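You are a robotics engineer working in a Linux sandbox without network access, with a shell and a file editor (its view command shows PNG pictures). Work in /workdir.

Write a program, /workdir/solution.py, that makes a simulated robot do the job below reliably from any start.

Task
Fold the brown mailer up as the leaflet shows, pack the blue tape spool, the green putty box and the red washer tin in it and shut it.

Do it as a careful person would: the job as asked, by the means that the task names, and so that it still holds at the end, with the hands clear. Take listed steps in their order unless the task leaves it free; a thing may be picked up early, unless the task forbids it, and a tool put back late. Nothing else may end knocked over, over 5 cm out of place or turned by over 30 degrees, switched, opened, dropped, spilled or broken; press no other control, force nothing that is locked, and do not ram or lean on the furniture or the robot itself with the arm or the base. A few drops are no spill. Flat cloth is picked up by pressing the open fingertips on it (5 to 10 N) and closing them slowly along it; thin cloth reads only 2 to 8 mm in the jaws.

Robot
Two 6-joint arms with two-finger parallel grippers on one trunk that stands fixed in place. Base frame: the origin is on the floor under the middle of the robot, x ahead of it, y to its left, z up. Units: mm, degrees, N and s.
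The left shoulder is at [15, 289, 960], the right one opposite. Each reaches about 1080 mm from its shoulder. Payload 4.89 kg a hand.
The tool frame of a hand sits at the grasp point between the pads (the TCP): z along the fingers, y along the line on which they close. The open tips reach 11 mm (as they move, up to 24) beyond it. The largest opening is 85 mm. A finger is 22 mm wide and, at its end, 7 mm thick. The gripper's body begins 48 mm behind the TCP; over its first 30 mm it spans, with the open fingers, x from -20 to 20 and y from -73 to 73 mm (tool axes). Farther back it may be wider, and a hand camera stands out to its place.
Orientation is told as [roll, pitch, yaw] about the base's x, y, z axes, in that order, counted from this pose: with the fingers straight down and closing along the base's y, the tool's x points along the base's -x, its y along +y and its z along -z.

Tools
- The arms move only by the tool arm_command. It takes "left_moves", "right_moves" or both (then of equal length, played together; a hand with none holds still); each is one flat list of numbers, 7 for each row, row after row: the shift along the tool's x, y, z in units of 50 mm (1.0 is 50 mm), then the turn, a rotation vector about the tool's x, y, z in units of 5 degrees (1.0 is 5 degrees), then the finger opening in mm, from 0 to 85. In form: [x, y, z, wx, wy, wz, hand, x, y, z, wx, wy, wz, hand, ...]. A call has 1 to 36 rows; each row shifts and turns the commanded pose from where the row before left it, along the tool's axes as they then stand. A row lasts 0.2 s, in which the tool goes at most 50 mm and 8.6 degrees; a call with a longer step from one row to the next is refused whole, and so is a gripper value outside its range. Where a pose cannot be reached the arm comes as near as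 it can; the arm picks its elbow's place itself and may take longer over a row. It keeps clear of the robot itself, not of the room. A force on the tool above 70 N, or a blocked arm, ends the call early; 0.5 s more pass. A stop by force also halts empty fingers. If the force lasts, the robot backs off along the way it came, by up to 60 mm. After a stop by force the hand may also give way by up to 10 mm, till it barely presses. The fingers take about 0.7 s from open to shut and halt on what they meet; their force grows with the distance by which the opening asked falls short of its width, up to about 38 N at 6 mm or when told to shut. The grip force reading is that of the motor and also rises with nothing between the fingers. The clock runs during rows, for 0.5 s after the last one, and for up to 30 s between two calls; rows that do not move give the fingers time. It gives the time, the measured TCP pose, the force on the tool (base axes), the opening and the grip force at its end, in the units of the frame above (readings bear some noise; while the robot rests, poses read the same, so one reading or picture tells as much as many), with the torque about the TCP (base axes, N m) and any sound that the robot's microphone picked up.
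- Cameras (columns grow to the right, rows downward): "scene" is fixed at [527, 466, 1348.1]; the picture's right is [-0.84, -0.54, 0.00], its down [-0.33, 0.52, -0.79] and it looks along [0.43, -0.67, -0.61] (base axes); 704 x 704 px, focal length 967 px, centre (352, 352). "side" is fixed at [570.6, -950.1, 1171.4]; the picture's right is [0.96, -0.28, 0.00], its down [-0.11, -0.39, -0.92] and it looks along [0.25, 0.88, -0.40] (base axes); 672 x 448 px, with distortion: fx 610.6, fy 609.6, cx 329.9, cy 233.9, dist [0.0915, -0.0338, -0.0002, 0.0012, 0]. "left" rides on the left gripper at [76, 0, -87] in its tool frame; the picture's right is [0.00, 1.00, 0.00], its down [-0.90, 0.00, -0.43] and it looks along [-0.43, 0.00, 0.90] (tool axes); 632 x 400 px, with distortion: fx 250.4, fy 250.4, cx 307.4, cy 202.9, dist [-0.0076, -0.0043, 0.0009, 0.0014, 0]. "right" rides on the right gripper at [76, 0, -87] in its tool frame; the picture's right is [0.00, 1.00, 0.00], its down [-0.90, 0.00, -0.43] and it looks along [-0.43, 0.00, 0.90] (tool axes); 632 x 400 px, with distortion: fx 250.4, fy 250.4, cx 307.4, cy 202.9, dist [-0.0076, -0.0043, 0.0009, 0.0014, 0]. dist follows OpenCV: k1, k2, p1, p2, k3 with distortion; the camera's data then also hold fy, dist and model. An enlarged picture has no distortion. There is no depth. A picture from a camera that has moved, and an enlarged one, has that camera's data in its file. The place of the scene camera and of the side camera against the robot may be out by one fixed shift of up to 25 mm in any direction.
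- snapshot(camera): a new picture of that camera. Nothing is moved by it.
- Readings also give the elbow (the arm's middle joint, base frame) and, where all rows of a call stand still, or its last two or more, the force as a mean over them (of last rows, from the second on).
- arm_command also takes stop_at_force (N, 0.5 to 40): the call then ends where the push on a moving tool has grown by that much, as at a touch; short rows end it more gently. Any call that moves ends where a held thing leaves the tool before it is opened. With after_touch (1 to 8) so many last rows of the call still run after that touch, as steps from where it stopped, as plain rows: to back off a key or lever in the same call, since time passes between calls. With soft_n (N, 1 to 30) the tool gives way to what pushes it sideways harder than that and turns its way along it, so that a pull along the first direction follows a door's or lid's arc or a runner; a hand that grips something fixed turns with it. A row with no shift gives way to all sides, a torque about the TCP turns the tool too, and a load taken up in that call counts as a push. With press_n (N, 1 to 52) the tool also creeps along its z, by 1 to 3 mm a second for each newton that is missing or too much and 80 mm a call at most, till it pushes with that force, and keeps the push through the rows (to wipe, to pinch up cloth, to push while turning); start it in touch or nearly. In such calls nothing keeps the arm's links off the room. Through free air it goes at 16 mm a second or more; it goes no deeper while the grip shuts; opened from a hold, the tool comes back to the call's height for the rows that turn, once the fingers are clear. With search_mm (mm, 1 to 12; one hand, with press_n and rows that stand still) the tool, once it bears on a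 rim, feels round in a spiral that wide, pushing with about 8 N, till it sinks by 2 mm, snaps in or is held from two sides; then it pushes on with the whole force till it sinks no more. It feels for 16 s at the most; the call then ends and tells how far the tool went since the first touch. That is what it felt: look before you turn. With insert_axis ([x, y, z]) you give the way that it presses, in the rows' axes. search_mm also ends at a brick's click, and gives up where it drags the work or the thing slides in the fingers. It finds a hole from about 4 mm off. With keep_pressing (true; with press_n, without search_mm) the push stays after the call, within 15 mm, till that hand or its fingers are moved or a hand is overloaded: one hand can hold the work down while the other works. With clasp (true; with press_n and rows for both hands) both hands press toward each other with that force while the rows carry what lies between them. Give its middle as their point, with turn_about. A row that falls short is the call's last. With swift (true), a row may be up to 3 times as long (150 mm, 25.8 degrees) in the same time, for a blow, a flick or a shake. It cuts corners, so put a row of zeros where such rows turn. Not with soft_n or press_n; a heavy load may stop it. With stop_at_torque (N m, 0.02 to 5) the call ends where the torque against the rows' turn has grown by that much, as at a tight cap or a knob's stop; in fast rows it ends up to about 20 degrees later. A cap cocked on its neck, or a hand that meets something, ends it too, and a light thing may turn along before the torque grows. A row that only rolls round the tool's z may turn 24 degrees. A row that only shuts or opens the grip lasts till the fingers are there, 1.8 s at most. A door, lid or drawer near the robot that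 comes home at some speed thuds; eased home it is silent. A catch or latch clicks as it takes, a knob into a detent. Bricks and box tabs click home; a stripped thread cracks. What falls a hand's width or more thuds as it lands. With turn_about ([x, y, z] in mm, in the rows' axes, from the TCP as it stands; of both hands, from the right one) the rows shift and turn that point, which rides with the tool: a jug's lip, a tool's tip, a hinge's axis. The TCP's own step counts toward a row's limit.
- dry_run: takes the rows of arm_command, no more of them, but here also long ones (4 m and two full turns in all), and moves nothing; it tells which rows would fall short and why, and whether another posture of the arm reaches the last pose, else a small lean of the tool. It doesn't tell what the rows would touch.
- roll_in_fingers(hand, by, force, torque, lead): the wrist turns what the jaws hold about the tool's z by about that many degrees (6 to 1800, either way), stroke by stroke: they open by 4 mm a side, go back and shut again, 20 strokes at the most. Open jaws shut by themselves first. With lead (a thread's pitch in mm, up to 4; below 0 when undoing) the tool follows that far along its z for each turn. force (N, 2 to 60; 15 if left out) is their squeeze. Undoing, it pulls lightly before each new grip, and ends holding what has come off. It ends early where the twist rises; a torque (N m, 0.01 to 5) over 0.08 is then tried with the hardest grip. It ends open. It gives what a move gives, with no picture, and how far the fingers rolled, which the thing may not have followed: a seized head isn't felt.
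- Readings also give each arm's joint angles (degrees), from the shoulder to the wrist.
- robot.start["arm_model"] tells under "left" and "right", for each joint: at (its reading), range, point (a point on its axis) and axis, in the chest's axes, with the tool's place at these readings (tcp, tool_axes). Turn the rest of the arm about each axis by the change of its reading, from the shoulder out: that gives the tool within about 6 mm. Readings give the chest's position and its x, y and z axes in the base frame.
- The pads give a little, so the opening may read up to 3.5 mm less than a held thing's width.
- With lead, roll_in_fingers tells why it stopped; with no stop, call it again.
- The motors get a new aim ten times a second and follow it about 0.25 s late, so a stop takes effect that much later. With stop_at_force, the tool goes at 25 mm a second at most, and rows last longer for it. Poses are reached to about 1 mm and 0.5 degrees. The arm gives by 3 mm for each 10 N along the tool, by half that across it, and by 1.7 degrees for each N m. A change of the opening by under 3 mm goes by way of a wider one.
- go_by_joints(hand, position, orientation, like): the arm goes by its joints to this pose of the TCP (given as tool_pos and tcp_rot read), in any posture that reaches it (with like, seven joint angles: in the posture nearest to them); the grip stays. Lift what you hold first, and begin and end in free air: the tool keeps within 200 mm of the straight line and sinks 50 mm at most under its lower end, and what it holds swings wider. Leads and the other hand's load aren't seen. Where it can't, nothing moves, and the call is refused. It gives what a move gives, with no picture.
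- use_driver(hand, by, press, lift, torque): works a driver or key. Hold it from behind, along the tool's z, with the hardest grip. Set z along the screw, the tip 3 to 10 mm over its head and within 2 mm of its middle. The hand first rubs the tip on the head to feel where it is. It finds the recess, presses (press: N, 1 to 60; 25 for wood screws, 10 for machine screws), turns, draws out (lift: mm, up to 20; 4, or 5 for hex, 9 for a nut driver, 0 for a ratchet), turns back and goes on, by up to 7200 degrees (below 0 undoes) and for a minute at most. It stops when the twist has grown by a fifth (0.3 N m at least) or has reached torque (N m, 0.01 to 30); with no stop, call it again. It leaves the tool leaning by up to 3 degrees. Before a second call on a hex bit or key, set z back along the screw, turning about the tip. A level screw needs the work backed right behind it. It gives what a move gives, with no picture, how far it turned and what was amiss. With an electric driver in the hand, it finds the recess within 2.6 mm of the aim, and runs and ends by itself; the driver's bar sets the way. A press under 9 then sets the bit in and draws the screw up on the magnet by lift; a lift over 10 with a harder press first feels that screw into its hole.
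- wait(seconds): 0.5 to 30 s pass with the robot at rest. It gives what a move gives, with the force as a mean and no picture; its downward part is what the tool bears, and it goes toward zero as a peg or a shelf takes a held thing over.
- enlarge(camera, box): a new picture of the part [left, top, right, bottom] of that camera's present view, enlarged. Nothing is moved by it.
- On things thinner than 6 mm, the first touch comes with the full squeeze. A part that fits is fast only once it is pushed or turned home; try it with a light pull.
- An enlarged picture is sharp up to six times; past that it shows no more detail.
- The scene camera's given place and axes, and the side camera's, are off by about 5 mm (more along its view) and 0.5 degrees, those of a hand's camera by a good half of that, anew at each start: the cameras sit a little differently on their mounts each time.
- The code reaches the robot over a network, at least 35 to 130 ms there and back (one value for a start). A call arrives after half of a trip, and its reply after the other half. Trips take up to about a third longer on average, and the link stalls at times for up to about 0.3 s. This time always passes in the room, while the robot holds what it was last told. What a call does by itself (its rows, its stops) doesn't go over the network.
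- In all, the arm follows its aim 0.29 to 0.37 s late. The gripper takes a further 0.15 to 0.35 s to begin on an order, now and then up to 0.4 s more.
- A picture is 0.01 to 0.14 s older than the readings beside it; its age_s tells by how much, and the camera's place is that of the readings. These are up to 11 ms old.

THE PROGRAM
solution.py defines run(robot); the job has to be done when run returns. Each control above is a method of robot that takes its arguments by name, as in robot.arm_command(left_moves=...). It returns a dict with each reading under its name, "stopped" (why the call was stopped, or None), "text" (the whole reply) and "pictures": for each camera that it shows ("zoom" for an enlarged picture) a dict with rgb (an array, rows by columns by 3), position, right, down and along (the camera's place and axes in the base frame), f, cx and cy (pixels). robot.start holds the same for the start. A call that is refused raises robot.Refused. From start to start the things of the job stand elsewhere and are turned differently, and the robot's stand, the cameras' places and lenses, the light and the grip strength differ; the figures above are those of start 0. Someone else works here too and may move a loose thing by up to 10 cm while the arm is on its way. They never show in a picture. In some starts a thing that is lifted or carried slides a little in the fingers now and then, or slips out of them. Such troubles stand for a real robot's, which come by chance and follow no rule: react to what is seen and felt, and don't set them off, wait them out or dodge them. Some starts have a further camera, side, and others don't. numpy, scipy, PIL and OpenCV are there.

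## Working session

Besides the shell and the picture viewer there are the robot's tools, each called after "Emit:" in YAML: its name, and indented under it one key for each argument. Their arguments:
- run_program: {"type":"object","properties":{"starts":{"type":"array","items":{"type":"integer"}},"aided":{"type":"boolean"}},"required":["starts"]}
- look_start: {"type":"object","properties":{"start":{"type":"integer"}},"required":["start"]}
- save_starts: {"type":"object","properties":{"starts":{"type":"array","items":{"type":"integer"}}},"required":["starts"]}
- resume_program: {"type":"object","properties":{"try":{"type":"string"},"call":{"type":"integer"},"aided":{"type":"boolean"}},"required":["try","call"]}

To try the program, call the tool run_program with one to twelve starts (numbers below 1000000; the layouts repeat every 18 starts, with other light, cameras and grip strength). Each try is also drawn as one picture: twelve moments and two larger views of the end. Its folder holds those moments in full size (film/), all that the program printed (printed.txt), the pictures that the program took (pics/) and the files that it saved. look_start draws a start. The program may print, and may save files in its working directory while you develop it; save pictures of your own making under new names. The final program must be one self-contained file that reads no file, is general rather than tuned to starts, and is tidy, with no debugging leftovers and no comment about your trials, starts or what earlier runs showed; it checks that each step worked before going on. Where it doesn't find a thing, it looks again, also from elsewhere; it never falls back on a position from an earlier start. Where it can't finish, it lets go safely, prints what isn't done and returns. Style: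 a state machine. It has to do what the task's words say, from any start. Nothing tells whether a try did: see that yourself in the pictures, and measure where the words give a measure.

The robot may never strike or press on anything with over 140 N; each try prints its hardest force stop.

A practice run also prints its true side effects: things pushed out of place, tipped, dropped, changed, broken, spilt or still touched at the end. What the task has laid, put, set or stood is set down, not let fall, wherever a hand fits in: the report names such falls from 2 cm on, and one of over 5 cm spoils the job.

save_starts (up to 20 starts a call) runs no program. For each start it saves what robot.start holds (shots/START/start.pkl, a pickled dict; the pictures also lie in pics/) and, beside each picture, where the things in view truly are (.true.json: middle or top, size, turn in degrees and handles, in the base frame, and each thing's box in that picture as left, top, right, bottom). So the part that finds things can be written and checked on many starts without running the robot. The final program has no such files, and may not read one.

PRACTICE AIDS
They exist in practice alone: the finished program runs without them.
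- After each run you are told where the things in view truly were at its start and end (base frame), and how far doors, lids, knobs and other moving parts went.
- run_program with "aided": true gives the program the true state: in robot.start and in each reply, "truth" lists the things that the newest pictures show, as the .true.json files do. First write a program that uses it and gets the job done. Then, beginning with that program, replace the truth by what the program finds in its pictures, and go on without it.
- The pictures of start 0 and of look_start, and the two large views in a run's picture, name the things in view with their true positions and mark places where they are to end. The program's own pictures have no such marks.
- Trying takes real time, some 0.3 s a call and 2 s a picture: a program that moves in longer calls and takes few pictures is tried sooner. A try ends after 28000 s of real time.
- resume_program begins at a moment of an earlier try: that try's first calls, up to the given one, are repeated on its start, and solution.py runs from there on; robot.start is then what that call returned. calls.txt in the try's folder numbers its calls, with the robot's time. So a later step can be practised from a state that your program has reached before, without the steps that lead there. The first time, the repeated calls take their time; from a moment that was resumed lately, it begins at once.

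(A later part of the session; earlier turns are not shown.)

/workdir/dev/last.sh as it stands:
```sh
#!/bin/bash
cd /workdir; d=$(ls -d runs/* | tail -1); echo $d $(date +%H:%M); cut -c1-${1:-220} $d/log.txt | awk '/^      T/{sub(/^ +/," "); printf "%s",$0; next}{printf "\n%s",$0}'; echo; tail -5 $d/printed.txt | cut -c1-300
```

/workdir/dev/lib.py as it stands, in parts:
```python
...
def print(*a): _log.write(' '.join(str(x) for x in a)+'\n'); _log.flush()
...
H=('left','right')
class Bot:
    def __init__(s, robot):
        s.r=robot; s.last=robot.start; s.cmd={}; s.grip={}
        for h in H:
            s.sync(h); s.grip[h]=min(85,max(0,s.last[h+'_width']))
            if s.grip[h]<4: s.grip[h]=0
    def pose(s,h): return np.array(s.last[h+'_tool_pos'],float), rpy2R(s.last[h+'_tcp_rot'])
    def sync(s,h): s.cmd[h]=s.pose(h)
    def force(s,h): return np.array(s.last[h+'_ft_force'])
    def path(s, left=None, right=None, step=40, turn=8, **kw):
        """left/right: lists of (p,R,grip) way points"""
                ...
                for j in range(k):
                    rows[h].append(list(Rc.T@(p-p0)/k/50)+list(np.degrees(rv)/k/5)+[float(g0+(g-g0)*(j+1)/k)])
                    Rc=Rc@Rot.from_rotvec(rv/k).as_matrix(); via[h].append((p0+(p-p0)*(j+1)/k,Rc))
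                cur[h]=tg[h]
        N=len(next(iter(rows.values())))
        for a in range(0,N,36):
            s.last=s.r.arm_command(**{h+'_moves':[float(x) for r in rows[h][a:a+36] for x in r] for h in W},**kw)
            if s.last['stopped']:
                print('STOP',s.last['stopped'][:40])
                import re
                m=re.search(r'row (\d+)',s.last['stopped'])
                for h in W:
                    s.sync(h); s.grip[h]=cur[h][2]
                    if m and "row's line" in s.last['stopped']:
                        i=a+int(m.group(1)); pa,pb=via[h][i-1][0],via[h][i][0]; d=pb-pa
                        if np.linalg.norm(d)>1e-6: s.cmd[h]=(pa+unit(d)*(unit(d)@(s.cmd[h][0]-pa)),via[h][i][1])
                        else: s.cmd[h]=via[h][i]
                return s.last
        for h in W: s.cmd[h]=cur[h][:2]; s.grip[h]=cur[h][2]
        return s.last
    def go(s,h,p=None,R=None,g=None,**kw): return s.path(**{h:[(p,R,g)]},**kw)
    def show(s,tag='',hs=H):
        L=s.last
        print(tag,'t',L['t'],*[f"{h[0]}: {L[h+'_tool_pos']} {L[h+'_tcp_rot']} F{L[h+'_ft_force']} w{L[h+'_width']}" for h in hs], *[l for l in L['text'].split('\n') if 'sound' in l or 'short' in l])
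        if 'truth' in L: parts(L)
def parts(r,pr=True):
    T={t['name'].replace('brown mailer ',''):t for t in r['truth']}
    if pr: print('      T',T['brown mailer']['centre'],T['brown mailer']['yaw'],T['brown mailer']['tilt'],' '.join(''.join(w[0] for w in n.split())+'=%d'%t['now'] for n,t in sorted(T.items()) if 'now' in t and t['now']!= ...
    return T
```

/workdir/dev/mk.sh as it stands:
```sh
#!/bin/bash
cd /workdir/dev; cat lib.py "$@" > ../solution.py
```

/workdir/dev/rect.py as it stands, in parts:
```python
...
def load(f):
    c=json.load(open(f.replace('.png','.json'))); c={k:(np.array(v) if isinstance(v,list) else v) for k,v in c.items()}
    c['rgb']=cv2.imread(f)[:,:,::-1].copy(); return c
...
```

View /workdir/m.png

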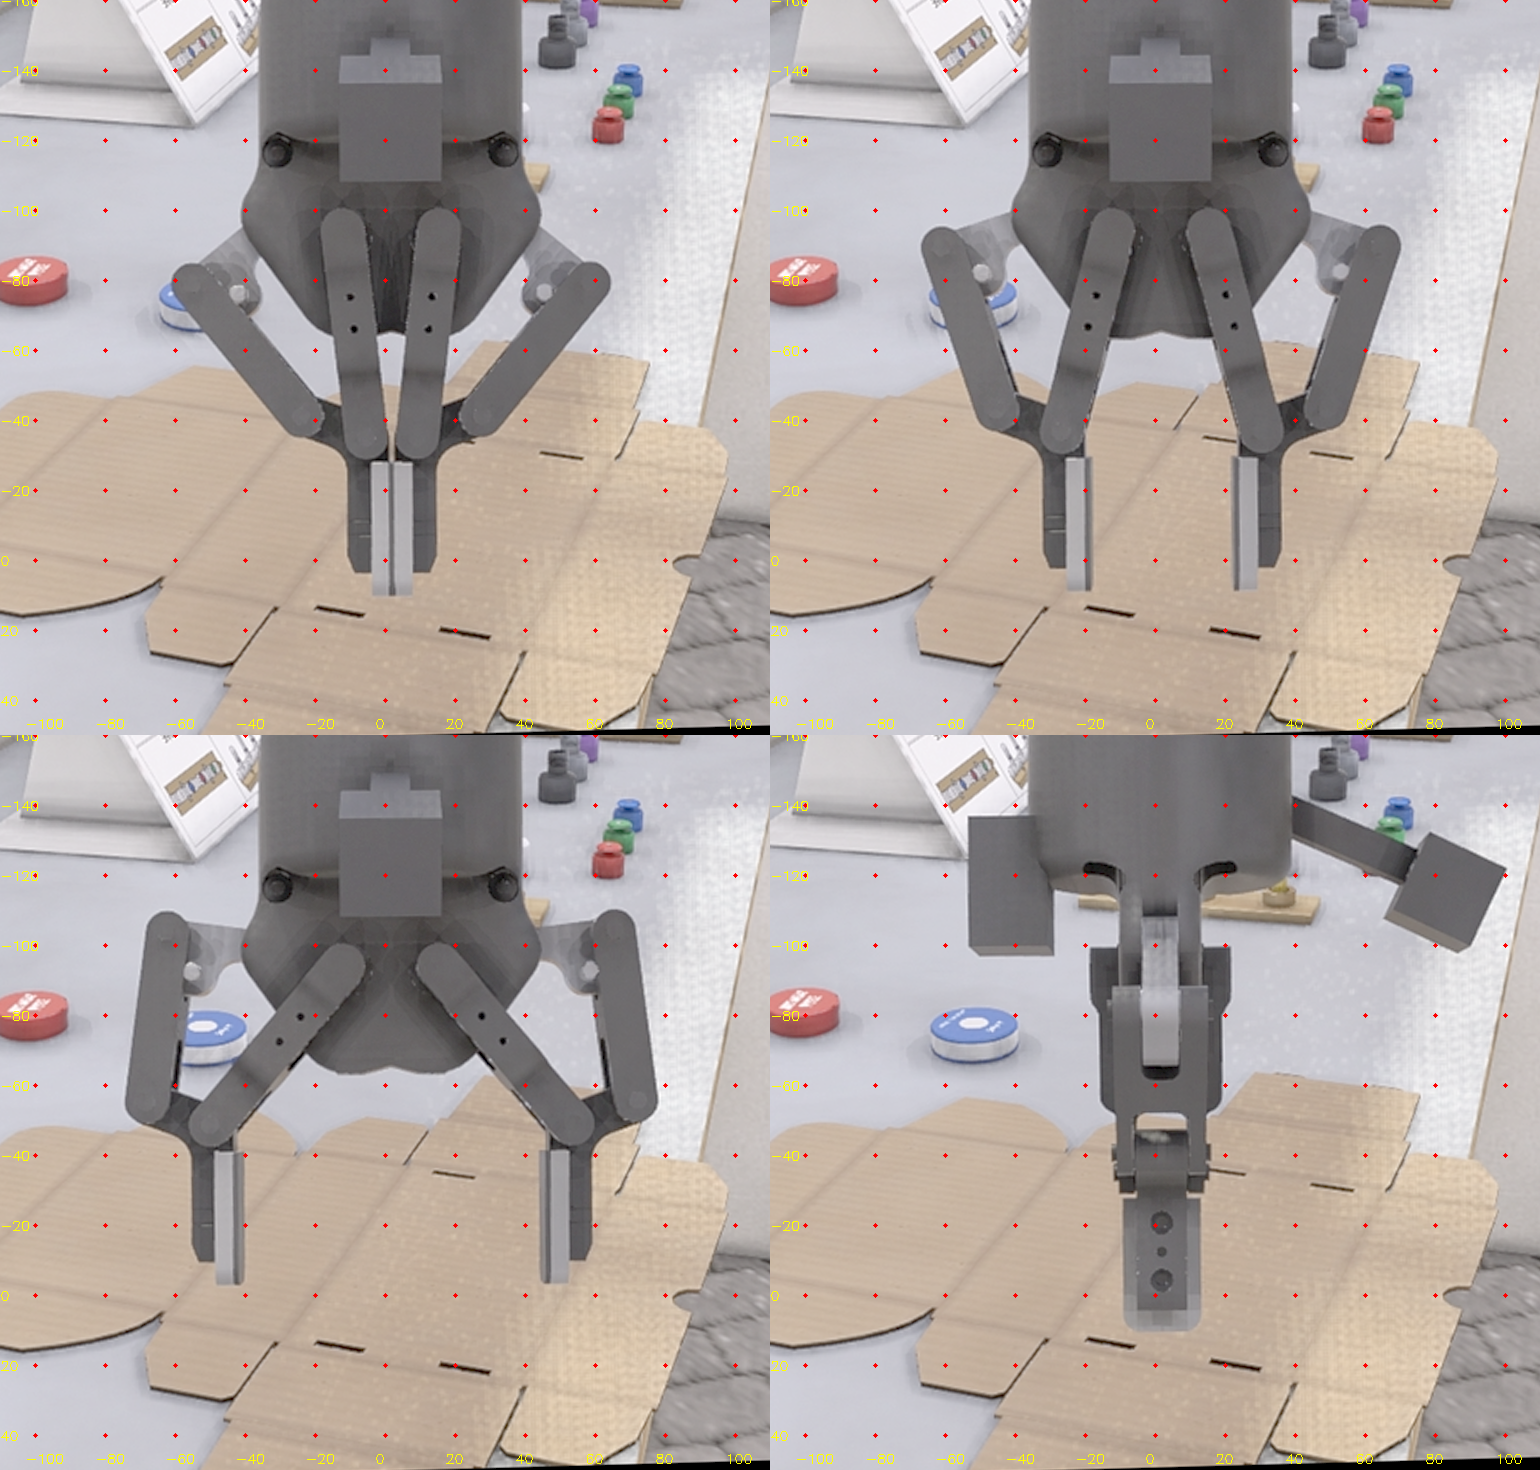

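```bash
cd /workdir/dev; cat > model.py <<'E'
"""offline model: arms, hands, card"""
import pickle, numpy as np, cv2
from scipy.spatial.transform import Rotation as Rot
np.set_printoptions(precision=1, suppress=True, linewidth=200)
R0 = np.diag([-1.0, 1.0, -1.0])
def V(*a): return np.array(a, float)
def unit(v): v=np.asarray(v,float); return v/np.linalg.norm(v)
def axr(a,d):
    t=np.radians(d); K=np.array([[0,-a[2],a[1]],[a[2],0,-a[0]],[-a[1],a[0],0]]); return np.eye(3)+np.sin(t)*K+(1-np.cos(t))*K@K
def rx(a): return axr((1,0,0),a)
def ry(a): return axr((0,1,0),a)
def rz(a): return axr((0,0,1),a)
def rpy2R(r): return rz(r[2])@ry(r[1])@rx(r[0])@R0
def R2rpy(R): return Rot.from_matrix(R @ R0).as_euler('xyz', degrees=True)
ST=pickle.load(open('/workdir/shots/0/start.pkl','rb'))
class Arm:
    def __init__(s,h):
        m=ST['arm_model'][h]; I=[0,1,3,4,5,6]; s.h=h
        s.q0=np.array(m['at'])[I]; s.rng=np.array(m['range'])[I]; s.P=np.array(m['point'])[I]+V(0,0,960); s.A=np.array([unit(m['axis'][i]) for i in I])
        s.p=np.array(m['tcp'])+V(0,0,960); s.R=np.array(m['tool_axes']).T
    def fk(s,q):
        R=np.eye(3); t=np.zeros(3); P=[];A=[]
        for i in range(6):
            P.append(R@s.P[i]+t); A.append(R@s.A[i])
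            Q=axr(s.A[i],q[i]-s.q0[i]); t=t+R@(s.P[i]-Q@s.P[i]); R=R@Q
        return R@s.p+t,R@s.R,np.array(P),np.array(A)
    def ik(s,p,R,q=None):
        q=(s.q0 if q is None else q).copy()
        for it in range(100):
            pc,Rc,P,A=s.fk(q); e=np.r_[p-pc,200*Rot.from_matrix(R@Rc.T).as_rotvec()]
            if np.linalg.norm(e)<0.05: break
            J=np.vstack([np.cross(A,pc-P).T,200*A.T]); dq=np.degrees(np.linalg.solve(J.T@J+25*np.eye(6),J.T@e))
            dq*=min(1,12/np.abs(dq).max()); q=np.clip(q+dq,s.rng[:,0],s.rng[:,1])
        return q,np.linalg.norm(e)
    def caps(s,q):
        p,R,P,A=s.fk(q); z=R[:,2]
        w3=p-242*z; a2=A[1]*np.sign(A[1]@(P[1]-P[0]))
        d5=unit(w3-P[4]); a4=unit(P[4]-P[3])
        sh=P[1]; el_f=P[2]; el=el_f+a2*((sh-el_f)@a2)
        return [(sh,el,55),(el+a2*10,el_f-a2*0,58),(el_f,P[3],42),(P[3]-a4*20,P[3]+a4*60,41),(P[4]-d5*20,P[4]+d5*45,41),(P[3],P[4],40),(w3-z*20,p-135*z,41)]
ARM={h:Arm(h) for h in ('left','right')}
def tip(w): return 24.2-57*(1-np.sqrt(1-((w/2-5)/57)**2))
def prism(poly,hx,x0=0): return np.array([(x0+sx*hx,y,z) for y,z in poly for sx in (-1,1)],float)
def link(a,b,r): 
    return [tuple(np.array(c)+r*V(np.cos(t),np.sin(t))) for c in (a,b) for t in np.arange(8)*np.pi/4]
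def hand_parts(w):
    t=tip(w); y=w/2; out={}
    k=np.interp(w,[0,40,85],[0,1,2]); dr=V(np.interp(w,[0,40,85],[57,62,64]),np.interp(w,[0,40,85],[-65,-75,-90]))
    for s,n in ((1,'+'),(-1,'-')):
        m=lambda P:[(s*a,b) for a,b in P]
        out['pad'+n]=prism(m([(y,t),(y+7,t),(y+7,t-38),(y,t-38)]),11)
        out['fol'+n]=prism(m([(y+6,t-7),(y+11,t-7),(y+13,t-11),(y+13,t-40),(y+6,t-40)]),8)
        out['elb'+n]=prism(m(link((y+7,t-43.5),(y+25,t-51),6)),13.5)
        out['cpl'+n]=prism(m(link((y+25,t-51),dr,6)),13.5)
        out['spr'+n]=prism(m(link((y+7,t-43.5),(13,-79),6)),18)
        out['drv'+n]=prism(m(link((31,-86),dr,7)),6)
    out['palm']=prism([(-22,-49),(22,-49),(43,-85),(37,-101),(-37,-101),(-43,-85)],15)
    out['body']=np.array([(38*np.cos(a),38*np.sin(a),z) for a in np.arange(12)*np.pi/6 for z in (-100,-175)])
    out['box']=prism([(-20,-84),(20,-84),(20,-123),(-20,-123)],12,-42)
    out['cam']=np.array([(x,yy,z) for x,z in ((65,-94),(86,-84),(99,-108),(78,-118)) for yy in (-13,13)],float)
    out['stalk']=np.array([(x,yy,z) for x,z in ((38,-128),(38,-117),(70,-104),(74,-113)) for yy in (-5,5)],float)
    return out
from scipy.spatial import ConvexHull
from functools import lru_cache
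@lru_cache(None)
def hand_hulls(w):
    out={}
    for n,P in hand_parts(w).items():
        Hh=ConvexHull(P); E=np.unique(np.round(Hh.equations,5),axis=0); pts=[P]
        for sx in Hh.simplices:
            for i,j in ((0,1),(1,2),(0,2)):
                a,b=P[sx[i]],P[sx[j]]; k=int(np.linalg.norm(a-b)/8)
                if k: pts.append(a+(b-a)*np.linspace(0,1,k+2)[1:-1,None])
        out[n]=(P,E,np.unique(np.round(np.vstack(pts),1),axis=0))
    return out
def hand_dist(p,R,w,pts,skip=()):
    L=(pts-p)@R; res={}
    for n,(P,E,S) in hand_hulls(int(round(w))).items():
        if n[:3] in skip: continue
        res[n]=(L@E[:,:3].T+E[:,3]).max(1).min()
    return res
def hand_pts(p,R,w): return np.vstack([S for P,E,S in hand_hulls(int(round(w))).values()])@R.T+p
def seg_pts(a,b): return a+(b-a)*np.linspace(0,1,int(np.linalg.norm(b-a)/15)+2)[:,None]
# card: name: parent, pivot (u,v), axis, outline
def mir(P,su=1,sv=1): return [(su*u,sv*v) for u,v in P]
EAR=[(57.5,90),(109.5,90),(108.5,116),(94,140),(60,140),(57.5,137)]
WING=[(114,82.4),(115,92),(125,108),(140,122),(158,131),(194,131),(210,82.4)]
CARD={'base':(None,None,None,[(-54,-93.4),(54,-93.4),(54,93.4),(-54,93.4)]),
 'fw':('base',(-54,0),(0,1,0),[(-54,-90),(-54,90),(-111.5,90),(-111.5,-90)]),
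 'bw':('base',(54,0),(0,-1,0),[(54,-90),(54,90),(111.3,90),(111.3,-90)]),
 'l':('bw',(111.3,0),(0,-1,0),[(111.3,-82.4),(111.3,82.4),(216.3,82.4),(216.3,-82.4)]),
 'tf':('l',(216.3,0),(0,-1,0),[(216.3,-77.5),(216.3,77.5),(250,77.5),(262,72),(268,60),(268,-60),(262,-72),(250,-77.5)])}
for s,n in ((1,'l'),(-1,'r')):
    ax=(s,0,0)
    CARD[n+'fe']=('fw',(0,s*90),ax,mir(EAR,-1,s)); CARD[n+'be']=('bw',(0,s*90),ax,mir(EAR,1,s))
    CARD[n+'ow']=('base',(0,s*93.4),ax,mir([(-55,93.4),(55,93.4),(55,151.4),(-55,151.4)],1,s))
    CARD[n+'wt']=(n+'ow',(0,s*151.4),ax,mir([(-51.3,151.4),(51.3,151.4),(51.3,158.3),(-51.3,158.3)],1,s))
    CARD[n+'iw']=(n+'wt',(0,s*158.3),ax,mir([(-51.3,158.3),(51.3,158.3),(48,214),(37,217),(-37,217),(-48,214)],1,s))
    CARD[n+'lw']=('l',(0,s*82.4),ax,mir(WING,1,s))
def card_tf(ang):
    T={}
    for n,(par,pv,ax,P) in CARD.items():
        if par is None: T[n]=(np.eye(3),V(0,0,1.5)); continue
        R,t=T[par]; Q=axr(ax,ang.get(n,0)); c=V(*pv,0); T[n]=(R@Q,t+R@(c-Q@c))
    return T
def _samples(P):
    P=np.array(P,float); pts=[seg for i in range(len(P)) for seg in P[i]+(P[(i+1)%len(P)]-P[i])*np.linspace(0,1,int(np.linalg.norm(P[(i+1)%len(P)]-P[i])/3)+2)[:-1,None]]
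    for u in np.arange(P[:,0].min(),P[:,0].max(),6):
        for v in np.arange(P[:,1].min(),P[:,1].max(),6):
            if cv2.pointPolygonTest(P.astype(np.float32),(float(u),float(v)),False)>0: pts.append((u,v))
    return np.c_[np.array(pts),np.zeros(len(pts))]
CS={n:_samples(c[3]) for n,c in CARD.items()}
def card_pts(ang,c=V(0,0,0),M=np.eye(3)): return {n:(CS[n]@R.T+t)@M.T+c for n,(R,t) in card_tf(ang).items()}
def clearance(hands,ang,c,M=np.eye(3),lim=8,qs=None,edge=None):
    """hands: {h:(p,R,w)} world.  returns list of (dist,what)"""
    out=[]; C=card_pts(ang,c,M); caps={}; qs={} if qs is None else qs
    for h,(p,R,w) in hands.items():
        q,e=ARM[h].ik(p,R,qs.get(h)); qs[h]=q; caps[h]=ARM[h].caps(q)
        if e>1: out.append((-e,h[0]+' REACH '+str(np.round(q))))
        for n,P in C.items():
            d=hand_dist(p,R,w,P); k=min(d,key=d.get)
            if d[k]-1.5<lim: out.append((d[k]-1.5,f'{h[0]}.{k}/{n}'))
            dd=min(np.linalg.norm(P[::5,None]-seg_pts(a,b),axis=2).min()-r for a,b,r in caps[h][2:])
            if dd<lim+10: out.append((dd,f'{h[0]}.arm/{n}'))
        for n,(P,E,S) in hand_hulls(int(round(w))).items():
            W=S@R.T+p
            if edge is not None: W=W[W[:,0]>edge]
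            if len(W) and W[:,2].min()-720<lim and n[:3]!='pad': out.append((W[:,2].min()-720,f'{h[0]}.{n}/table'))
        for a,b,r in caps[h]:
            W=seg_pts(a,b); W=W[W[:,0]+r>(edge or 0)]
            if len(W) and W[:,2].min()-r-720<lim+10: out.append((W[:,2].min()-r-720,f'{h[0]}.arm/table'))
    if len(hands)==2:
        l,r=hands['left'],hands['right']
        d=hand_dist(*l,hand_pts(*r)); k=min(d,key=d.get); dm=d[k]; wh='hand/hand '+k
        for h,o in (('left',r),('right',l)):
            for a,b,rr in caps[h]:
                x=min(hand_dist(*o,seg_pts(a,b)).values())-rr
                if x<dm: dm,wh=x,h[0]+'.arm/hand'
        for a,b,ra in caps['left']:
            for a2,b2,rb in caps['right']:
                x=np.linalg.norm(seg_pts(a,b)[:,None]-seg_pts(a2,b2),axis=2).min()-ra-rb
                if x<dm: dm,wh=x,'arm/arm'
        if dm<lim+30: out.append((dm,wh))
    return sorted(out)
def fmt(o): return ' '.join(f'{w}:{d:.0f}' for d,w in o)
def draw(hands,ang,c,M=np.eye(3),views=((0,0),(90,0),(0,90),(-40,30)),S=1.0,size=400,qs=None):
    ims=[]; polys=[]
    for n,(R,t) in card_tf(ang).items(): polys.append(((np.c_[np.array(CARD[n][3]),np.zeros(len(CARD[n][3]))]@R.T+t)@M.T+c,(90,150,200),0))
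    for h,(p,R,w) in hands.items():
        col=(200,120,80) if h=='left' else (90,170,90)
        for n,P in hand_parts(w).items(): polys.append((P@R.T+p,col,0))
        q,e=ARM[h].ik(p,R,(qs or {}).get(h))
        for a,b,r in ARM[h].caps(q)[2:]: polys.append((np.array([a,b]),col,r))
    for az,el in views:
        d=rz(az)@ry(el)@V(1,0,0); r=rz(az)@V(0,-1,0); u=np.cross(r,d); im=np.full((size,size,3),255,np.uint8)
        pr=lambda P:np.int32(np.c_[(P-c-V(0,0,90))@r*S+size/2,-(P-c-V(0,0,90))@u*S+size/2])
        for P,col,rad in sorted(polys,key=lambda x:-(x[0]@d).mean()):
            o=im.copy(); Q=pr(P)
            if rad: cv2.line(o,tuple(Q[0]),tuple(Q[1]),col,int(2*rad*S)); im=cv2.addWeighted(o,.35,im,.65,0)
            else:
                Hh=cv2.convexHull(Q); cv2.fillPoly(o,[Hh],col); im=cv2.addWeighted(o,.6,im,.4,0); cv2.polylines(im,[Hh],True,(0,0,0),1)
        ims.append(im)
    return np.hstack(ims)
E
python3 - <<'E'
import sys; sys.path.insert(0,'/workdir/dev')
from model import *
print(ARM['right'].ik(V(700.5,-420.9,849.1),rpy2R([0,0,0])), ARM['left'].ik(V(639.3, -29.6, 899.8),rpy2R([0,0,90])))
print(ARM['right'].ik(V(510.5, -207.8, 759.4),rpy2R([-70.3,-0.7,89.4])))
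for h in ('left','right'):
  for x in (550,600,650,700):
    print(h,x,[ (a,int(ARM[h].ik(V(x,-150,730),ry(-a)@rpy2R([0,0,0]))[0][3])) for a in (45,60,70,80,90)])
E
```

```text
(array([-12.2,  30.2,  96.9, 127.1,  90. , -12.2]), np.float64(0.04250846289933314)) (array([ 27.3,  37.8,  75.3, 113.1,  90. , 117.3]), np.float64(0.03331269642852313))
(array([ 18.1,  69.8, 133.7, 272.8, 107.3, -82.9]), np.float64(0.00025866058736834745))
left 550 [(45, 183), (60, 202), (70, 215), (80, 229), (90, 242)]
left 600 [(45, 181), (60, 200), (70, 213), (80, 226), (90, 238)]
left 650 [(45, 179), (60, 198), (70, 211), (80, 223), (90, 234)]
left 700 [(45, 176), (60, 195), (70, 207), (80, 219), (90, 228)]
right 550 [(45, 224), (60, 247), (70, 260), (80, 272), (90, 273)]
right 600 [(45, 218), (60, 241), (70, 255), (80, 266), (90, 273)]
right 650 [(45, 213), (60, 235), (70, 249), (80, 260), (90, 270)]
right 700 [(45, 208), (60, 230), (70, 243), (80, 254), (90, 263)]
```

```bash
cd /workdir/dev; sed -i "s/and t\['now'\]!=0/and abs(t['now'])>=1/; s/'=%d'%t\['now'\]/'=%.0f'%t['now']/" lib.py; cat > e4.py <<'E'
def run(robot):
    b=Bot(robot); h='left'
    c=V(720,-198,720); M=rz(5)
    R=M@rpy2R([0,0,0])
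    b.path(left=[(c+V(0,0,100),R,85),(c+V(0,0,18),R,85)],right=[(V(550,-520,950),None,None)])
    b.last=robot.arm_command(left_moves=[0,0,0,0,0,0,85]*5,press_n=5); b.show('press',[h]); b.sync(h)
    b.path(left=[(V(670,-150,b.cmd[h][0][2]),rpy2R([0,0,0]),85)],step=5,turn=1,press_n=5); b.show('drag',[h]); b.sync(h)
    b.go(h,V(670,-150,850))
    T=parts(b.last); c=V(*T['brown mailer']['centre']); c[2]=720; M=rz(T['brown mailer']['yaw']+90)
    def hold(a,r=40,v=-40):
        Q=M@ry(a)
        Rt=Q@ry(-90)@rpy2R([0,0,-90])
        return c+M@V(-54,v,1.5)+Q@V(-r,0,0),Rt
    r0=52
    b.path(left=[hold(90,140)+(40,),hold(45,140)+(40,),hold(0,120)+(40,),hold(0,r0)+(40,),hold(0,r0)+(0,)]); b.show('grip',[h])
    def rest(tag):
        b.last=robot.wait(seconds=0.6); L=b.last; F=b.force(h); p=b.pose(h)[0]
        m=np.array(L[h+'_moment'])+np.cross(p-hold(0,0)[0],F)/1000
        print(tag,'M=%.2f'%m[1],F,L[h+'_width']); parts(L)
    rest(0)
    if b.last[h+'_width']<0.5: return
    a0=0
    for a in (10,20,30,45,60,75,90):
        b.path(left=[hold(x,r0)+(0,) for x in np.arange(a0+5,a+1,5)]); a0=a; rest(a)
    robot.enlarge(camera='side',box=[100,100,400,400])
    for a in (80,70,60,50,40):
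        b.path(left=[hold(x,r0)+(0,) for x in (a+5,a)]); a0=a; rest(a)
    for a in (70,90,110,125,135):
        b.path(left=[hold(x,r0)+(0,) for x in np.arange(a0+5,a+1,5)]); a0=a; rest(a)
    robot.enlarge(camera='side',box=[100,100,400,400])
    for a in (125,115,105,95):
        b.path(left=[hold(x,r0)+(0,) for x in (a+5,a)]); a0=a; rest(a)
    b.path(left=[hold(95,r0)+(60,),hold(95,140)+(60,)]); b.show('rel',[])
    for t in (2,5,10,30,30):
        b.last=robot.wait(seconds=t); print(t,parts(b.last,0)['front wall']['now'])
E
./mk.sh e4.py
```

```text
(no output)
```

Emit:
run_program:
  starts: [0]
  aided: true

```text
start 0: the program ran to its end; ended at 152 s after 56 calls; force stops 0; side effects: none; picture: runs/011_start0/film.png
truly, at the start (base frame, mm): brown mailer middle [720.0, -198.0, 721.0], turned -85.0 degrees; blue tape spool middle [920.0, 23.0, 728.0], turned -78.0 degrees; brown mailer inside top [724.0, -198.0, 723.0], turned -85.0 degrees; green putty box middle [873.0, -464.0, 729.0], turned 18.0 degrees; red washer tin middle [1035.0, 33.0, 728.0], turned 89.0 degrees; brown mailer right front ear middle [648.0, -319.0, 721.0], turned to -0.0 degrees (shut 90.0, open 0.0); brown mailer right inner wall middle [736.0, -384.0, 721.0], turned to 0.0 degrees (shut 90.0, open 0.0); brown mailer right wall top middle [733.0, -353.0, 721.0], turned to 0.0 degrees (shut 90.0, open 0.0); brown mailer right outer wall middle [731.0, -320.0, 721.0], turned to -0.0 degrees (shut 90.0, open 0.0); brown mailer left inner wall middle [704.0, -13.0, 721.0], turned to 0.0 degrees (shut 90.0, open 0.0); brown mailer front wall middle [638.0, -206.0, 721.0], turned to -0.0 degrees (shut 90.0, open 0.0); brown mailer left front ear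 middle [629.0, -92.0, 721.0], turned to -0.0 degrees (shut 90.0, open 0.0); brown mailer left wall top middle [707.0, -44.0, 721.0], turned to 0.0 degrees (shut 90.0, open 0.0); brown mailer left outer wall middle [709.0, -76.0, 721.0], turned to -0.0 degrees (shut 90.0, open 0.0); brown mailer right back ear middle [811.0, -305.0, 721.0], turned to 0.0 degrees (shut 90.0, open 0.0); yellow screen middle [787.0, 305.0, 741.0], turned -90.0 degrees
truly, at the end (base frame, mm): brown mailer middle [680.0, -172.0, 722.0], turned -88.0 degrees; blue tape spool middle [920.0, 23.0, 728.0], turned -78.0 degrees; brown mailer inside top [684.0, -172.0, 723.0], turned -88.0 degrees; green putty box middle [873.0, -464.0, 729.0], turned 18.0 degrees; red washer tin middle [1035.0, 33.0, 728.0], turned 89.0 degrees; brown mailer front wall middle [613.0, -175.0, 747.0], turned to 63.0 degrees (shut 90.0, open 0.0); brown mailer right front ear middle [618.0, -288.0, 746.0], turned to 0.1 degrees (shut 90.0, open 0.0); brown mailer right outer wall middle [685.0, -294.0, 722.0], turned to 0.2 degrees (shut 90.0, open 0.0); brown mailer left front ear middle [609.0, -61.0, 746.0], turned to 0.0 degrees (shut 90.0, open 0.0); brown mailer right wall top middle [687.0, -326.0, 722.0], turned to -0.0 degrees (shut 90.0, open 0.0); brown mailer right inner wall middle [688.0, -358.0, 722.0], turned to -0.0 degrees (shut 90.0, open 0.0); brown mailer back wall middle [763.0, -168.0, 722.0], turned to -0.0 degrees (shut 90.0, open 0.0); brown mailer left outer wall middle [675.0, -49.0, 722.0], turned to 0.0 degrees (shut 90.0, open 0.0); brown mailer right back ear middle [766.0, -282.0, 722.0], turned to 0.3 degrees (shut 90.0, open 0.0); brown mailer left wall top middle [673.0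, -17.0, 722.0], turned to -0.0 degrees (shut 90.0, open 0.0); brown mailer left back ear middle [757.0, -55.0, 722.0], turned to 0.0 degrees (shut 90.0, open 0.0)
truly, parts that move: brown mailer right front ear turns from 90 (shut) to 0 (open) degrees: -0 at the start, -0 to 0.1 on the way, 0.1 at the end; brown mailer right inner wall turns from 90 (shut) to 0 (open) degrees: 0 at the start, 0 to 0 on the way, -0 at the end; brown mailer right wall top turns from 90 (shut) to 0 (open) degrees: 0 at the start, 0 to 0 on the way, -0 at the end; brown mailer right outer wall turns from 90 (shut) to 0 (open) degrees: -0 at the start, -0 to 0.2 on the way, 0.2 at the end; brown mailer left inner wall turns from 90 (shut) to 0 (open) degrees: 0 at the start, 0 to 0 on the way, -0 at the end; brown mailer front wall turns from 90 (shut) to 0 (open) degrees: -0 at the start, -0.3 to 110.1 on the way, 63 at the end; brown mailer left front ear turns from 90 (shut) to 0 (open) degrees: -0 at the start, -0 to -0 on the way, 0 at the end; brown mailer left wall top turns from 90 (shut) to 0 (open) degrees: 0 at the start, 0 to 0 on the way, -0 at the end
```

```bash
cd /workdir; dev/last.sh
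```

```text
runs/011_start0 18:40

press t 5.0 l: [719.7, -199.1, 733.6] [0.0, -0.1, 4.8] F[0.0, 0.7, 4.6] w85.1 T [720.0, -198.0, 721.0] -85.0 0 
drag t 8.4 l: [670.7, -150.2, 733.6] [0.0, 0.0, 0.4] F[1.7, -1.2, 4.7] w85.6 T [685.0, -174.0, 721.0] -88.0 0  T [685.0, -174.0, 722.0] -88.0 0 
grip t 16.8 l: [580.3, -216.8, 721.3] [90.1, -0.1, -88.1] F[0.7, 0.5, 5.3] w2.7 T [685.0, -174.0, 722.0] -88.0 0 
0 M=0.10 [-0.2 -1.   5.5] 2.7 T [685.0, -174.0, 722.0] -88.0 0 
10 M=-0.09 [ 1.1 -0.4  5.5] 2.7 T [685.0, -175.0, 721.0] -88.0 0 fw=9
20 M=-0.24 [1.3 0.1 5.4] 3.0 T [684.0, -175.0, 721.0] -88.0 0 fw=18
30 M=-0.21 [-0.1  0.4  5.8] 2.7 T [684.0, -175.0, 721.0] -88.0 0 fw=29
45 M=-0.25 [ 0.6 -1.9  5. ] 2.7 T [685.0, -174.0, 721.0] -88.0 0 fw=44
60 M=-0.22 [-0.3 -1.3  6. ] 2.7 T [685.0, -174.0, 721.0] -88.0 0 fw=59
75 M=-0.16 [ 1.9 -0.4  5.4] 2.7 T [684.0, -174.0, 721.0] -88.0 0 fw=74
90 M=-0.27 [-0.6 -1.1  3.4] 2.7 T [682.0, -174.0, 722.0] -88.0 0 fw=90
80 M=-0.08 [ 0.3 -1.1  6. ] 2.6 T [684.0, -174.0, 721.0] -88.0 0 fw=80
70 M=-0.17 [-1.9  1.4  6.1] 3.1 T [684.0, -174.0, 722.0] -88.0 0 fw=70
60 M=-0.11 [-0.5  1.1  5.2] 3.1 T [684.0, -174.0, 722.0] -88.0 0 fw=60
50 M=-0.05 [ 1.  -0.8  5.7] 2.6 T [684.0, -174.0, 722.0] -87.0 0 fw=49
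40 M=0.04 [0.3 1.6 6.9] 2.6 T [684.0, -174.0, 722.0] -88.0 0 fw=40
70 M=-0.08 [2.  0.1 5.1] 3.1 T [684.0, -175.0, 721.0] -88.0 0 fw=69
90 M=-0.16 [-1.4  1.   6.1] 2.6 T [683.0, -176.0, 722.0] -88.0 0 fw=90
110 M=-0.15 [0.2 1.  7.3] 2.6 T [682.0, -175.0, 722.0] -88.0 0 fw=110
125 M=-0.15 [-0.4  1.9  6.2] 2.6 T [682.0, -175.0, 722.0] -88.0 0 fw=110
135 M=-0.09 [ 0.8 -0.5  5.9] 2.6 T [681.0, -174.0, 721.0] -88.0 0 fw=110
125 M=-0.12 [-0.7  1.4  7.6] 2.6 T [681.0, -174.0, 722.0] -88.0 0 fw=100
115 M=-0.02 [1.1 0.1 6.8] 2.6 T [681.0, -174.0, 721.0] -88.0 0 fw=90
105 M=-0.04 [-0.7 -0.1  7.5] 2.6 T [681.0, -174.0, 722.0] -88.0 0 fw=80
95 M=-0.02 [-1.9  1.6  7.9] 3.2 T [681.0, -173.0, 722.0] -88.0 0 fw=70
rel t 71.7 T [680.0, -172.0, 722.0] -88.0 0 fw=63
2 63.0
5 63.0
10 63.0
30 63.0
30 63.0
```

```bash
cd /workdir/dev; cat > e6.py <<'E'
def run(robot):
    b=Bot(robot); h='left'
    c=V(720,-198,720); M=rz(5)
    R=M@rpy2R([0,0,0])
    b.path(left=[(c+V(0,0,100),R,85),(c+V(0,0,18),R,85)],right=[(V(550,-520,950),None,None)])
    b.last=robot.arm_command(left_moves=[0,0,0,0,0,0,85]*5,press_n=25); b.show('press',[h]); b.sync(h)
    b.path(left=[(V(670,-190,b.cmd[h][0][2]),rpy2R([0,0,0]),85)],step=5,turn=1,press_n=25); b.show('drag',[h]); b.sync(h)
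    b.go(h,V(670,-190,850))
    def frame():
        T=parts(b.last,0); c=V(*T['brown mailer']['centre']); c[2]=720; return c,rz(T['brown mailer']['yaw']+90)
    c,M=frame()
    def hold(a,r=40,v=-40,lean=0):
        Q=M@ry(a)
        Rt=Q@rz(-lean)@ry(-90)@rpy2R([0,0,-90 if h=='left' else 90])
        return c+M@V(-54,v,1.5)+Q@V(-r,0,0),Rt
    now=lambda n:parts(b.last,0)[n]['now']
    r0=52
    b.path(left=[hold(90,140,40)+(40,),hold(45,140,40)+(40,),hold(0,120,40)+(40,),hold(0,r0,40)+(40,),hold(0,r0,40)+(0,)]); b.show('grip',[h])
    b.path(left=[hold(x,r0,40)+(0,) for x in np.arange(5,61,5)]+[hold(x,r0,40)+(0,) for x in (50,40,35)]+[hold(35,r0,40)+(40,),hold(35,100,40)+(40,)]); b.show('60',[])
    b.go('left',V(500,250,950),rpy2R([0,0,-90]))
    h='right'
    for top in (90,120,145):
        a=now('front wall'); c,M=frame()
        b.path(right=[hold(80,140)+(40,),hold(a,120)+(40,),hold(a,r0)+(40,),hold(a,r0)+(0,)]+[hold(x,r0)+(0,) for x in np.linspace(a,top,14)]); b.show(top,[h])
        b.path(right=[hold(x,r0)+(0,) for x in np.linspace(top,top-35,5)]+[hold(top-35,r0)+(50,),hold(top-35,120)+(50,)]); b.show('  rel',[])
        b.last=robot.wait(seconds=8); b.show('  wait',[])
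    # ear
    a=now('front wall'); c,M=frame(); h='left'
    b.go('right',V(600,-480,900),rpy2R([30,0,0]),0)
    b.path(left=[hold(a,140,55,25)+(40,),hold(a,r0-5,55,25)+(40,),hold(a,r0-5,55,25)+(0,),hold(90,r0-5,55,25)+(0,)]); b.show('hold',[h])
    def ear(e,r=36):
        R=M@rpy2R([25,0,0]); t=np.radians(e)
        tip=V(-54,-90,22)+r*V(np.sin(t),-np.cos(t),0)-12*V(np.cos(t),np.sin(t),0)
        return c+M@tip-24*R[:,2],R,0
    p,R,g=ear(-10); b.path(right=[(p+V(0,0,80),R,0),(p,R,0)])
    for top in (45,90,120,150):
        b.path(right=[ear(x) for x in np.arange(0,top+1,15)]); b.last=robot.wait(seconds=1); b.show(top,['right'])
        b.path(right=[ear(x) for x in np.arange(top,-11,-20)]); b.show('  rel',[])
    robot.enlarge(camera='side',box=[100,100,400,400])
E
./mk.sh e6.py
```

```text
(no output)
```

Emit:
run_program:
  starts: [0]
  aided: true

```text
start 0: the program ran to its end; ended at 99 s after 34 calls; force stops 8, the hardest at 123 N; side effects: none; picture: runs/012_start0/film.png
truly, at the start (base frame, mm): brown mailer middle [720.0, -198.0, 721.0], turned -85.0 degrees; blue tape spool middle [920.0, 23.0, 728.0], turned -78.0 degrees; brown mailer inside top [724.0, -198.0, 723.0], turned -85.0 degrees; green putty box middle [873.0, -464.0, 729.0], turned 18.0 degrees; red washer tin middle [1035.0, 33.0, 728.0], turned 89.0 degrees; brown mailer right front ear middle [648.0, -319.0, 721.0], turned to -0.0 degrees (shut 90.0, open 0.0); brown mailer right inner wall middle [736.0, -384.0, 721.0], turned to 0.0 degrees (shut 90.0, open 0.0); brown mailer right wall top middle [733.0, -353.0, 721.0], turned to 0.0 degrees (shut 90.0, open 0.0); brown mailer right outer wall middle [731.0, -320.0, 721.0], turned to -0.0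 degrees (shut 90.0, open 0.0); brown mailer left inner wall middle [704.0, -13.0, 721.0], turned to 0.0 degrees (shut 90.0, open 0.0); brown mailer front wall middle [638.0, -206.0, 721.0], turned to -0.0 degrees (shut 90.0, open 0.0); brown mailer left front ear middle [629.0, -92.0, 721.0], turned to -0.0 degrees (shut 90.0, open 0.0); brown mailer left wall top middle [707.0, -44.0, 721.0], turned to 0.0 degrees (shut 90.0, open 0.0); brown mailer left outer wall middle [709.0, -76.0, 721.0], turned to -0.0 degrees (shut 90.0, open 0.0); brown mailer right back ear middle [811.0, -305.0, 721.0], turned to 0.0 degrees (shut 90.0, open 0.0); yellow screen middle [787.0, 305.0, 741.0], turned -90.0 degrees
truly, at the end (base frame, mm): brown mailer middle [817.0, -189.0, 722.0], turned -65.0 degrees; blue tape spool middle [917.0, 32.0, 728.0], turned -73.0 degrees; brown mailer inside top [821.0, -187.0, 723.0], turned -65.0 degrees; green putty box middle [873.0, -464.0, 729.0], turned 18.0 degrees; red washer tin middle [1035.0, 33.0, 728.0], turned 89.0 degrees; brown mailer left front ear middle [696.0, -120.0, 731.0], turned to 0.4 degrees (shut 90.0, open 0.0); brown mailer right front ear middle [793.0, -325.0, 731.0], turned to 0.5 degrees (shut 90.0, open 0.0); brown mailer front wall middle [744.0, -223.0, 731.0], turned to 19.2 degrees (shut 90.0, open 0.0); brown mailer left outer wall middle [765.0, -78.0, 722.0], turned to 0.0 degrees (shut 90.0, open 0.0); brown mailer left wall top middle [751.0, -49.0, 722.0], turned to -0.0 degrees (shut 90.0, open 0.0); brown mailer left inner wall middle [737.0, -20.0, 722.0], turned to -0.0 degrees (shut 90.0, open 0.0); brown mailer right outer wall middle [869.0, -299.0, 722.0], turned to 0.0 degrees (shut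 90.0, open 0.0); brown mailer right wall top middle [883.0, -329.0, 722.0], turned to -0.0 degrees (shut 90.0, open 0.0); brown mailer right inner wall middle [897.0, -357.0, 722.0], turned to -0.0 degrees (shut 90.0, open 0.0); brown mailer left back ear middle [842.0, -51.0, 722.0], turned to 0.5 degrees (shut 90.0, open 0.0); brown mailer right back ear middle [939.0, -256.0, 722.0], turned to 0.6 degrees (shut 90.0, open 0.0)
truly, parts that move: brown mailer right front ear turns from 90 (shut) to 0 (open) degrees: -0 at the start, -0 to 0.6 on the way, 0.5 at the end; brown mailer right inner wall turns from 90 (shut) to 0 (open) degrees: 0 at the start, 0 to 0 on the way, -0 at the end; brown mailer right wall top turns from 90 (shut) to 0 (open) degrees: 0 at the start, -0.1 to 0 on the way, -0 at the end; brown mailer right outer wall turns from 90 (shut) to 0 (open) degrees: -0 at the start, -0 to 0.6 on the way, 0 at the end; brown mailer left inner wall turns from 90 (shut) to 0 (open) degrees: 0 at the start, -0.1 to 0 on the way, -0 at the end; brown mailer front wall turns from 90 (shut) to 0 (open) degrees: -0 at the start, -0.6 to 22.9 on the way, 19.2 at the end; brown mailer left front ear turns from 90 (shut) to 0 (open) degrees: -0 at the start, -0 to 0.4 on the way, 0.4 at the end; brown mailer left wall top turns from 90 (shut) to 0 (open) degrees: 0 at the start, -0.1 to 0 on the way, -0 at the end
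```

```bash
cd /workdir; dev/last.sh
```

```text
runs/012_start0 18:45

press t 5.0 l: [719.8, -199.6, 733.1] [0.1, -0.3, 4.8] F[-6.6, 5.7, 22.9] w85.6 T [720.0, -199.0, 721.0] -85.0 0 
STOP stopped in row 6 (left hand): the force 
drag t 6.6 l: [710.6, -197.5, 733.0] [-0.5, -0.7, 3.9] F[-0.5, 0.1, 3.3] w85.8 T [711.0, -198.0, 721.0] -85.0 0 
grip t 15.2 l: [595.3, -167.8, 721.1] [90.0, -0.1, -85.4] F[-17.8, 1.2, 4.9] w2.9 T [711.0, -198.0, 722.0] -85.0 0 
60 t 20.4 T [719.0, -197.0, 722.0] -85.0 0 fw=23
STOP stopped in row 22 (right hand): the forc
90 t 28.8 r: [607.1, -243.6, 747.7] [-66.8, 0.0, 95.0] F[-2.7, -0.6, 1.1] w40.0 T [719.0, -197.0, 722.0] -85.0 0 fw=23
STOP stopped in row 8 (right hand): the force
  rel t 30.9 T [737.0, -198.0, 725.0] -87.0 4 fw=13
  wait t 39.5 T [737.0, -198.0, 726.0] -87.0 4 fw=12
120 t 44.4 r: [583.8, -246.6, 771.0] [-47.6, 0.1, 93.2] F[-0.5, 0.4, 0.6] w0.1 T [738.0, -198.0, 722.0] -86.0 0 fw=18
  rel t 46.7 right hand out of reach, approached as far as the arm can: row 8 (row 8: joint 4 at its end (1 is at the shoulder); short by 4.0 mm and 4.0 degrees) T [738.0, -198.0, 722.0] -86.0 0 fw=18
  wait t 55.3 T [738.0, -198.0, 722.0] -86.0 0 fw=18
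145 t 58.1 r: [579.3, -244.7, 762.1] [-58.2, 0.4, 92.9] F[0.6, -0.8, -0.1] w0.0 T [738.0, -198.0, 722.0] -86.0 0 fw=18
  rel t 59.7 right hand out of reach, approached as far as the arm can: row 5 (row 5: joint 4 at its end (1 is at the shoulder); short by 3.0 mm and 3.0 degrees) T [738.0, -198.0, 722.0] -86.0 0 fw=18
  wait t 68.3 T [738.0, -198.0, 722.0] -86.0 0 fw=18
STOP stopped in row 15 (left hand): the force
hold t 73.5 l: [604.1, -152.0, 745.5] [73.4, -7.3, -110.1] F[-0.2, 0.2, -1.0] w44.7 T [738.0, -198.0, 722.0] -86.0 0 fw=18
STOP stopped in row 4 (right hand): the force
STOP stopped in row 5 (right hand): the force
45 t 78.2 r: [601.0, -227.4, 722.8] [-65.5, -8.0, 83.3] F[-10.9, -6.8, 14.3] w16.8 T [740.0, -197.0, 722.0] -87.0 0 fw=18
STOP stopped in row 5 (right hand): the force
  rel t 79.6 T [745.0, -195.0, 722.0] -88.0 0 fw=19
STOP stopped in row 4 (right hand): the force
90 t 82.5 r: [610.6, -243.1, 743.3] [-35.5, -21.3, 62.6] F[-5.0, 1.2, 3.7] w0.0 T [745.0, -195.0, 722.0] -88.0 0 fw=19
  rel t 86.2 T [815.0, -212.0, 722.0] -64.0 0 fw=22
120 t 90.3 r: [727.7, -293.5, 763.3] [25.0, -0.4, 3.8] F[-0.4, 0.7, 0.8] w0.0 T [817.0, -196.0, 721.0] -64.0 0 fw=20
  rel t 92.4 T [817.0, -196.0, 721.0] -64.0 0 fw=20
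150 t 96.8 r: [719.4, -275.4, 762.4] [25.0, -0.4, 3.8] F[0.6, 0.6, -0.4] w0.0 T [817.0, -189.0, 722.0] -65.0 0 fw=19
  rel t 99.3 T [817.0, -189.0, 722.0] -65.0 0 fw=19
```

```bash
cd /workdir/dev; python3 - <<'E'
s=open('lib.py').read()
s=s.replace("                print('STOP',s.last['stopped'][:40])\n","                if 'stop_at_force' not in kw: print('STOP',s.last['stopped']); s.show(); raise Abort()\n")
s=s.replace("class Bot:","class Abort(Exception): pass\ndef run(robot):\n    try: main(robot)\n    except Abort: print('ABORT')\nclass Bot:")
s=s.replace("""        for h in W: s.cmd[h]=cur[h][:2]""","""            sh=[l for l in s.last['text'].split('\\n') if 'short by' in l]
            if sh: print('SHORT',sh); s.show(); raise Abort()
        for h in W: s.cmd[h]=cur[h][:2]""")
open('lib.py','w').write(s)
s=open('e6.py').read()
s=s.replace('def run(','def main(')
s=s.replace("press_n=25); b.show('press'","press_n=10); b.show('press'")
s=s.replace("""    b.path(left=[(V(670,-190,b.cmd[h][0][2]),rpy2R([0,0,0]),85)],step=5,turn=1,press_n=25); b.show('drag',[h]); b.sync(h)
    b.go(h,V(670,-190,850))
""","""    for x in (705,690,675,660): b.go(h,V(x,-198,b.cmd[h][0][2]),step=5); b.show('drag',[h])
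    b.go(h,V(660,-190,850))
""")
open('e6.py','w').write(s)
E
./mk.sh e6.py
```

```text
(no output)
```

Emit:
run_program:
  starts: [0]
  aided: true

```text
start 0: the program ran to its end; ended at 11 s after 7 calls; force stops 0; side effects: none; picture: runs/013_start0/film.png
truly, at the start (base frame, mm): brown mailer middle [720.0, -198.0, 721.0], turned -85.0 degrees; blue tape spool middle [920.0, 23.0, 728.0], turned -78.0 degrees; brown mailer inside top [724.0, -198.0, 723.0], turned -85.0 degrees; green putty box middle [873.0, -464.0, 729.0], turned 18.0 degrees; red washer tin middle [1035.0, 33.0, 728.0], turned 89.0 degrees; brown mailer right front ear middle [648.0, -319.0, 721.0], turned to -0.0 degrees (shut 90.0, open 0.0); brown mailer right inner wall middle [736.0, -384.0, 721.0], turned to 0.0 degrees (shut 90.0, open 0.0); brown mailer right wall top middle [733.0, -353.0, 721.0], turned to 0.0 degrees (shut 90.0, open 0.0); brown mailer right outer wall middle [731.0, -320.0, 721.0], turned to -0.0 degrees (shut 90.0, open 0.0); brown mailer left inner wall middle [704.0, -13.0, 721.0], turned to 0.0 degrees (shut 90.0, open 0.0); brown mailer front wall middle [638.0, -206.0, 721.0], turned to -0.0 degrees (shut 90.0, open 0.0); brown mailer left front ear middle [629.0, -92.0, 721.0], turned to -0.0 degrees (shut 90.0, open 0.0); brown mailer left wall top middle [707.0, -44.0, 721.0], turned to 0.0 degrees (shut 90.0, open 0.0); brown mailer left outer wall middle [709.0, -76.0, 721.0], turned to -0.0 degrees (shut 90.0, open 0.0); brown mailer right back ear middle [811.0, -305.0, 721.0], turned to 0.0 degrees (shut 90.0, open 0.0); yellow screen middle [787.0, 305.0, 741.0], turned -90.0 degrees
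truly, at the end (base frame, mm): brown mailer middle [667.0, -200.0, 721.0], turned -85.0 degrees; blue tape spool middle [920.0, 23.0, 728.0], turned -78.0 degrees; brown mailer inside top [671.0, -200.0, 723.0], turned -85.0 degrees; green putty box middle [873.0, -464.0, 729.0], turned 18.0 degrees; red washer tin middle [1035.0, 33.0, 728.0], turned 89.0 degrees; brown mailer front wall middle [584.0, -207.0, 722.0], turned to 0.2 degrees (shut 90.0, open 0.0); brown mailer back wall middle [750.0, -193.0, 721.0], turned to 0.0 degrees (shut 90.0, open 0.0); brown mailer left outer wall middle [656.0, -78.0, 722.0], turned to 0.1 degrees (shut 90.0, open 0.0); brown mailer right outer wall middle [677.0, -322.0, 722.0], turned to 0.1 degrees (shut 90.0, open 0.0); brown mailer left front ear middle [576.0, -94.0, 722.0], turned to 0.3 degrees (shut 90.0, open 0.0); brown mailer left back ear middle [738.0, -80.0, 722.0], turned to 0.3 degrees (shut 90.0, open 0.0); brown mailer right front ear middle [595.0, -320.0, 722.0], turned to 0.0 degrees (shut 90.0, open 0.0); brown mailer right back ear middle [758.0, -307.0, 722.0], turned to 0.0 degrees (shut 90.0, open 0.0); brown mailer left wall top middle [654.0, -46.0, 722.0], turned to -0.0 degrees (shut 90.0, open 0.0); brown mailer right wall top middle [680.0, -355.0, 722.0], turned to -0.0 degrees (shut 90.0, open 0.0); brown mailer lid middle [831.0, -187.0, 722.0], turned to 0.0 degrees (shut 90.0, open 0.0)
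truly, parts that move: brown mailer right front ear turns from 90 (shut) to 0 (open) degrees: -0 at the start, -0 to -0 on the way, 0 at the end; brown mailer right inner wall turns from 90 (shut) to 0 (open) degrees: 0 at the start, 0 to 0 on the way, 0 at the end; brown mailer right wall top turns from 90 (shut) to 0 (open) degrees: 0 at the start, 0 to 0 on the way, -0 at the end; brown mailer right outer wall turns from 90 (shut) to 0 (open) degrees: -0 at the start, -0 to 0.1 on the way, 0.1 at the end; brown mailer left inner wall turns from 90 (shut) to 0 (open) degrees: 0 at the start, 0 to 0 on the way, 0 at the end; brown mailer front wall turns from 90 (shut) to 0 (open) degrees: -0 at the start, -0 to 0.2 on the way, 0.2 at the end; brown mailer left front ear turns from 90 (shut) to 0 (open) degrees: -0 at the start, -0 to 0.3 on the way, 0.3 at the end; brown mailer left wall top turns from 90 (shut) to 0 (open) degrees: 0 at the start, 0 to 0 on the way, -0 at the end
```

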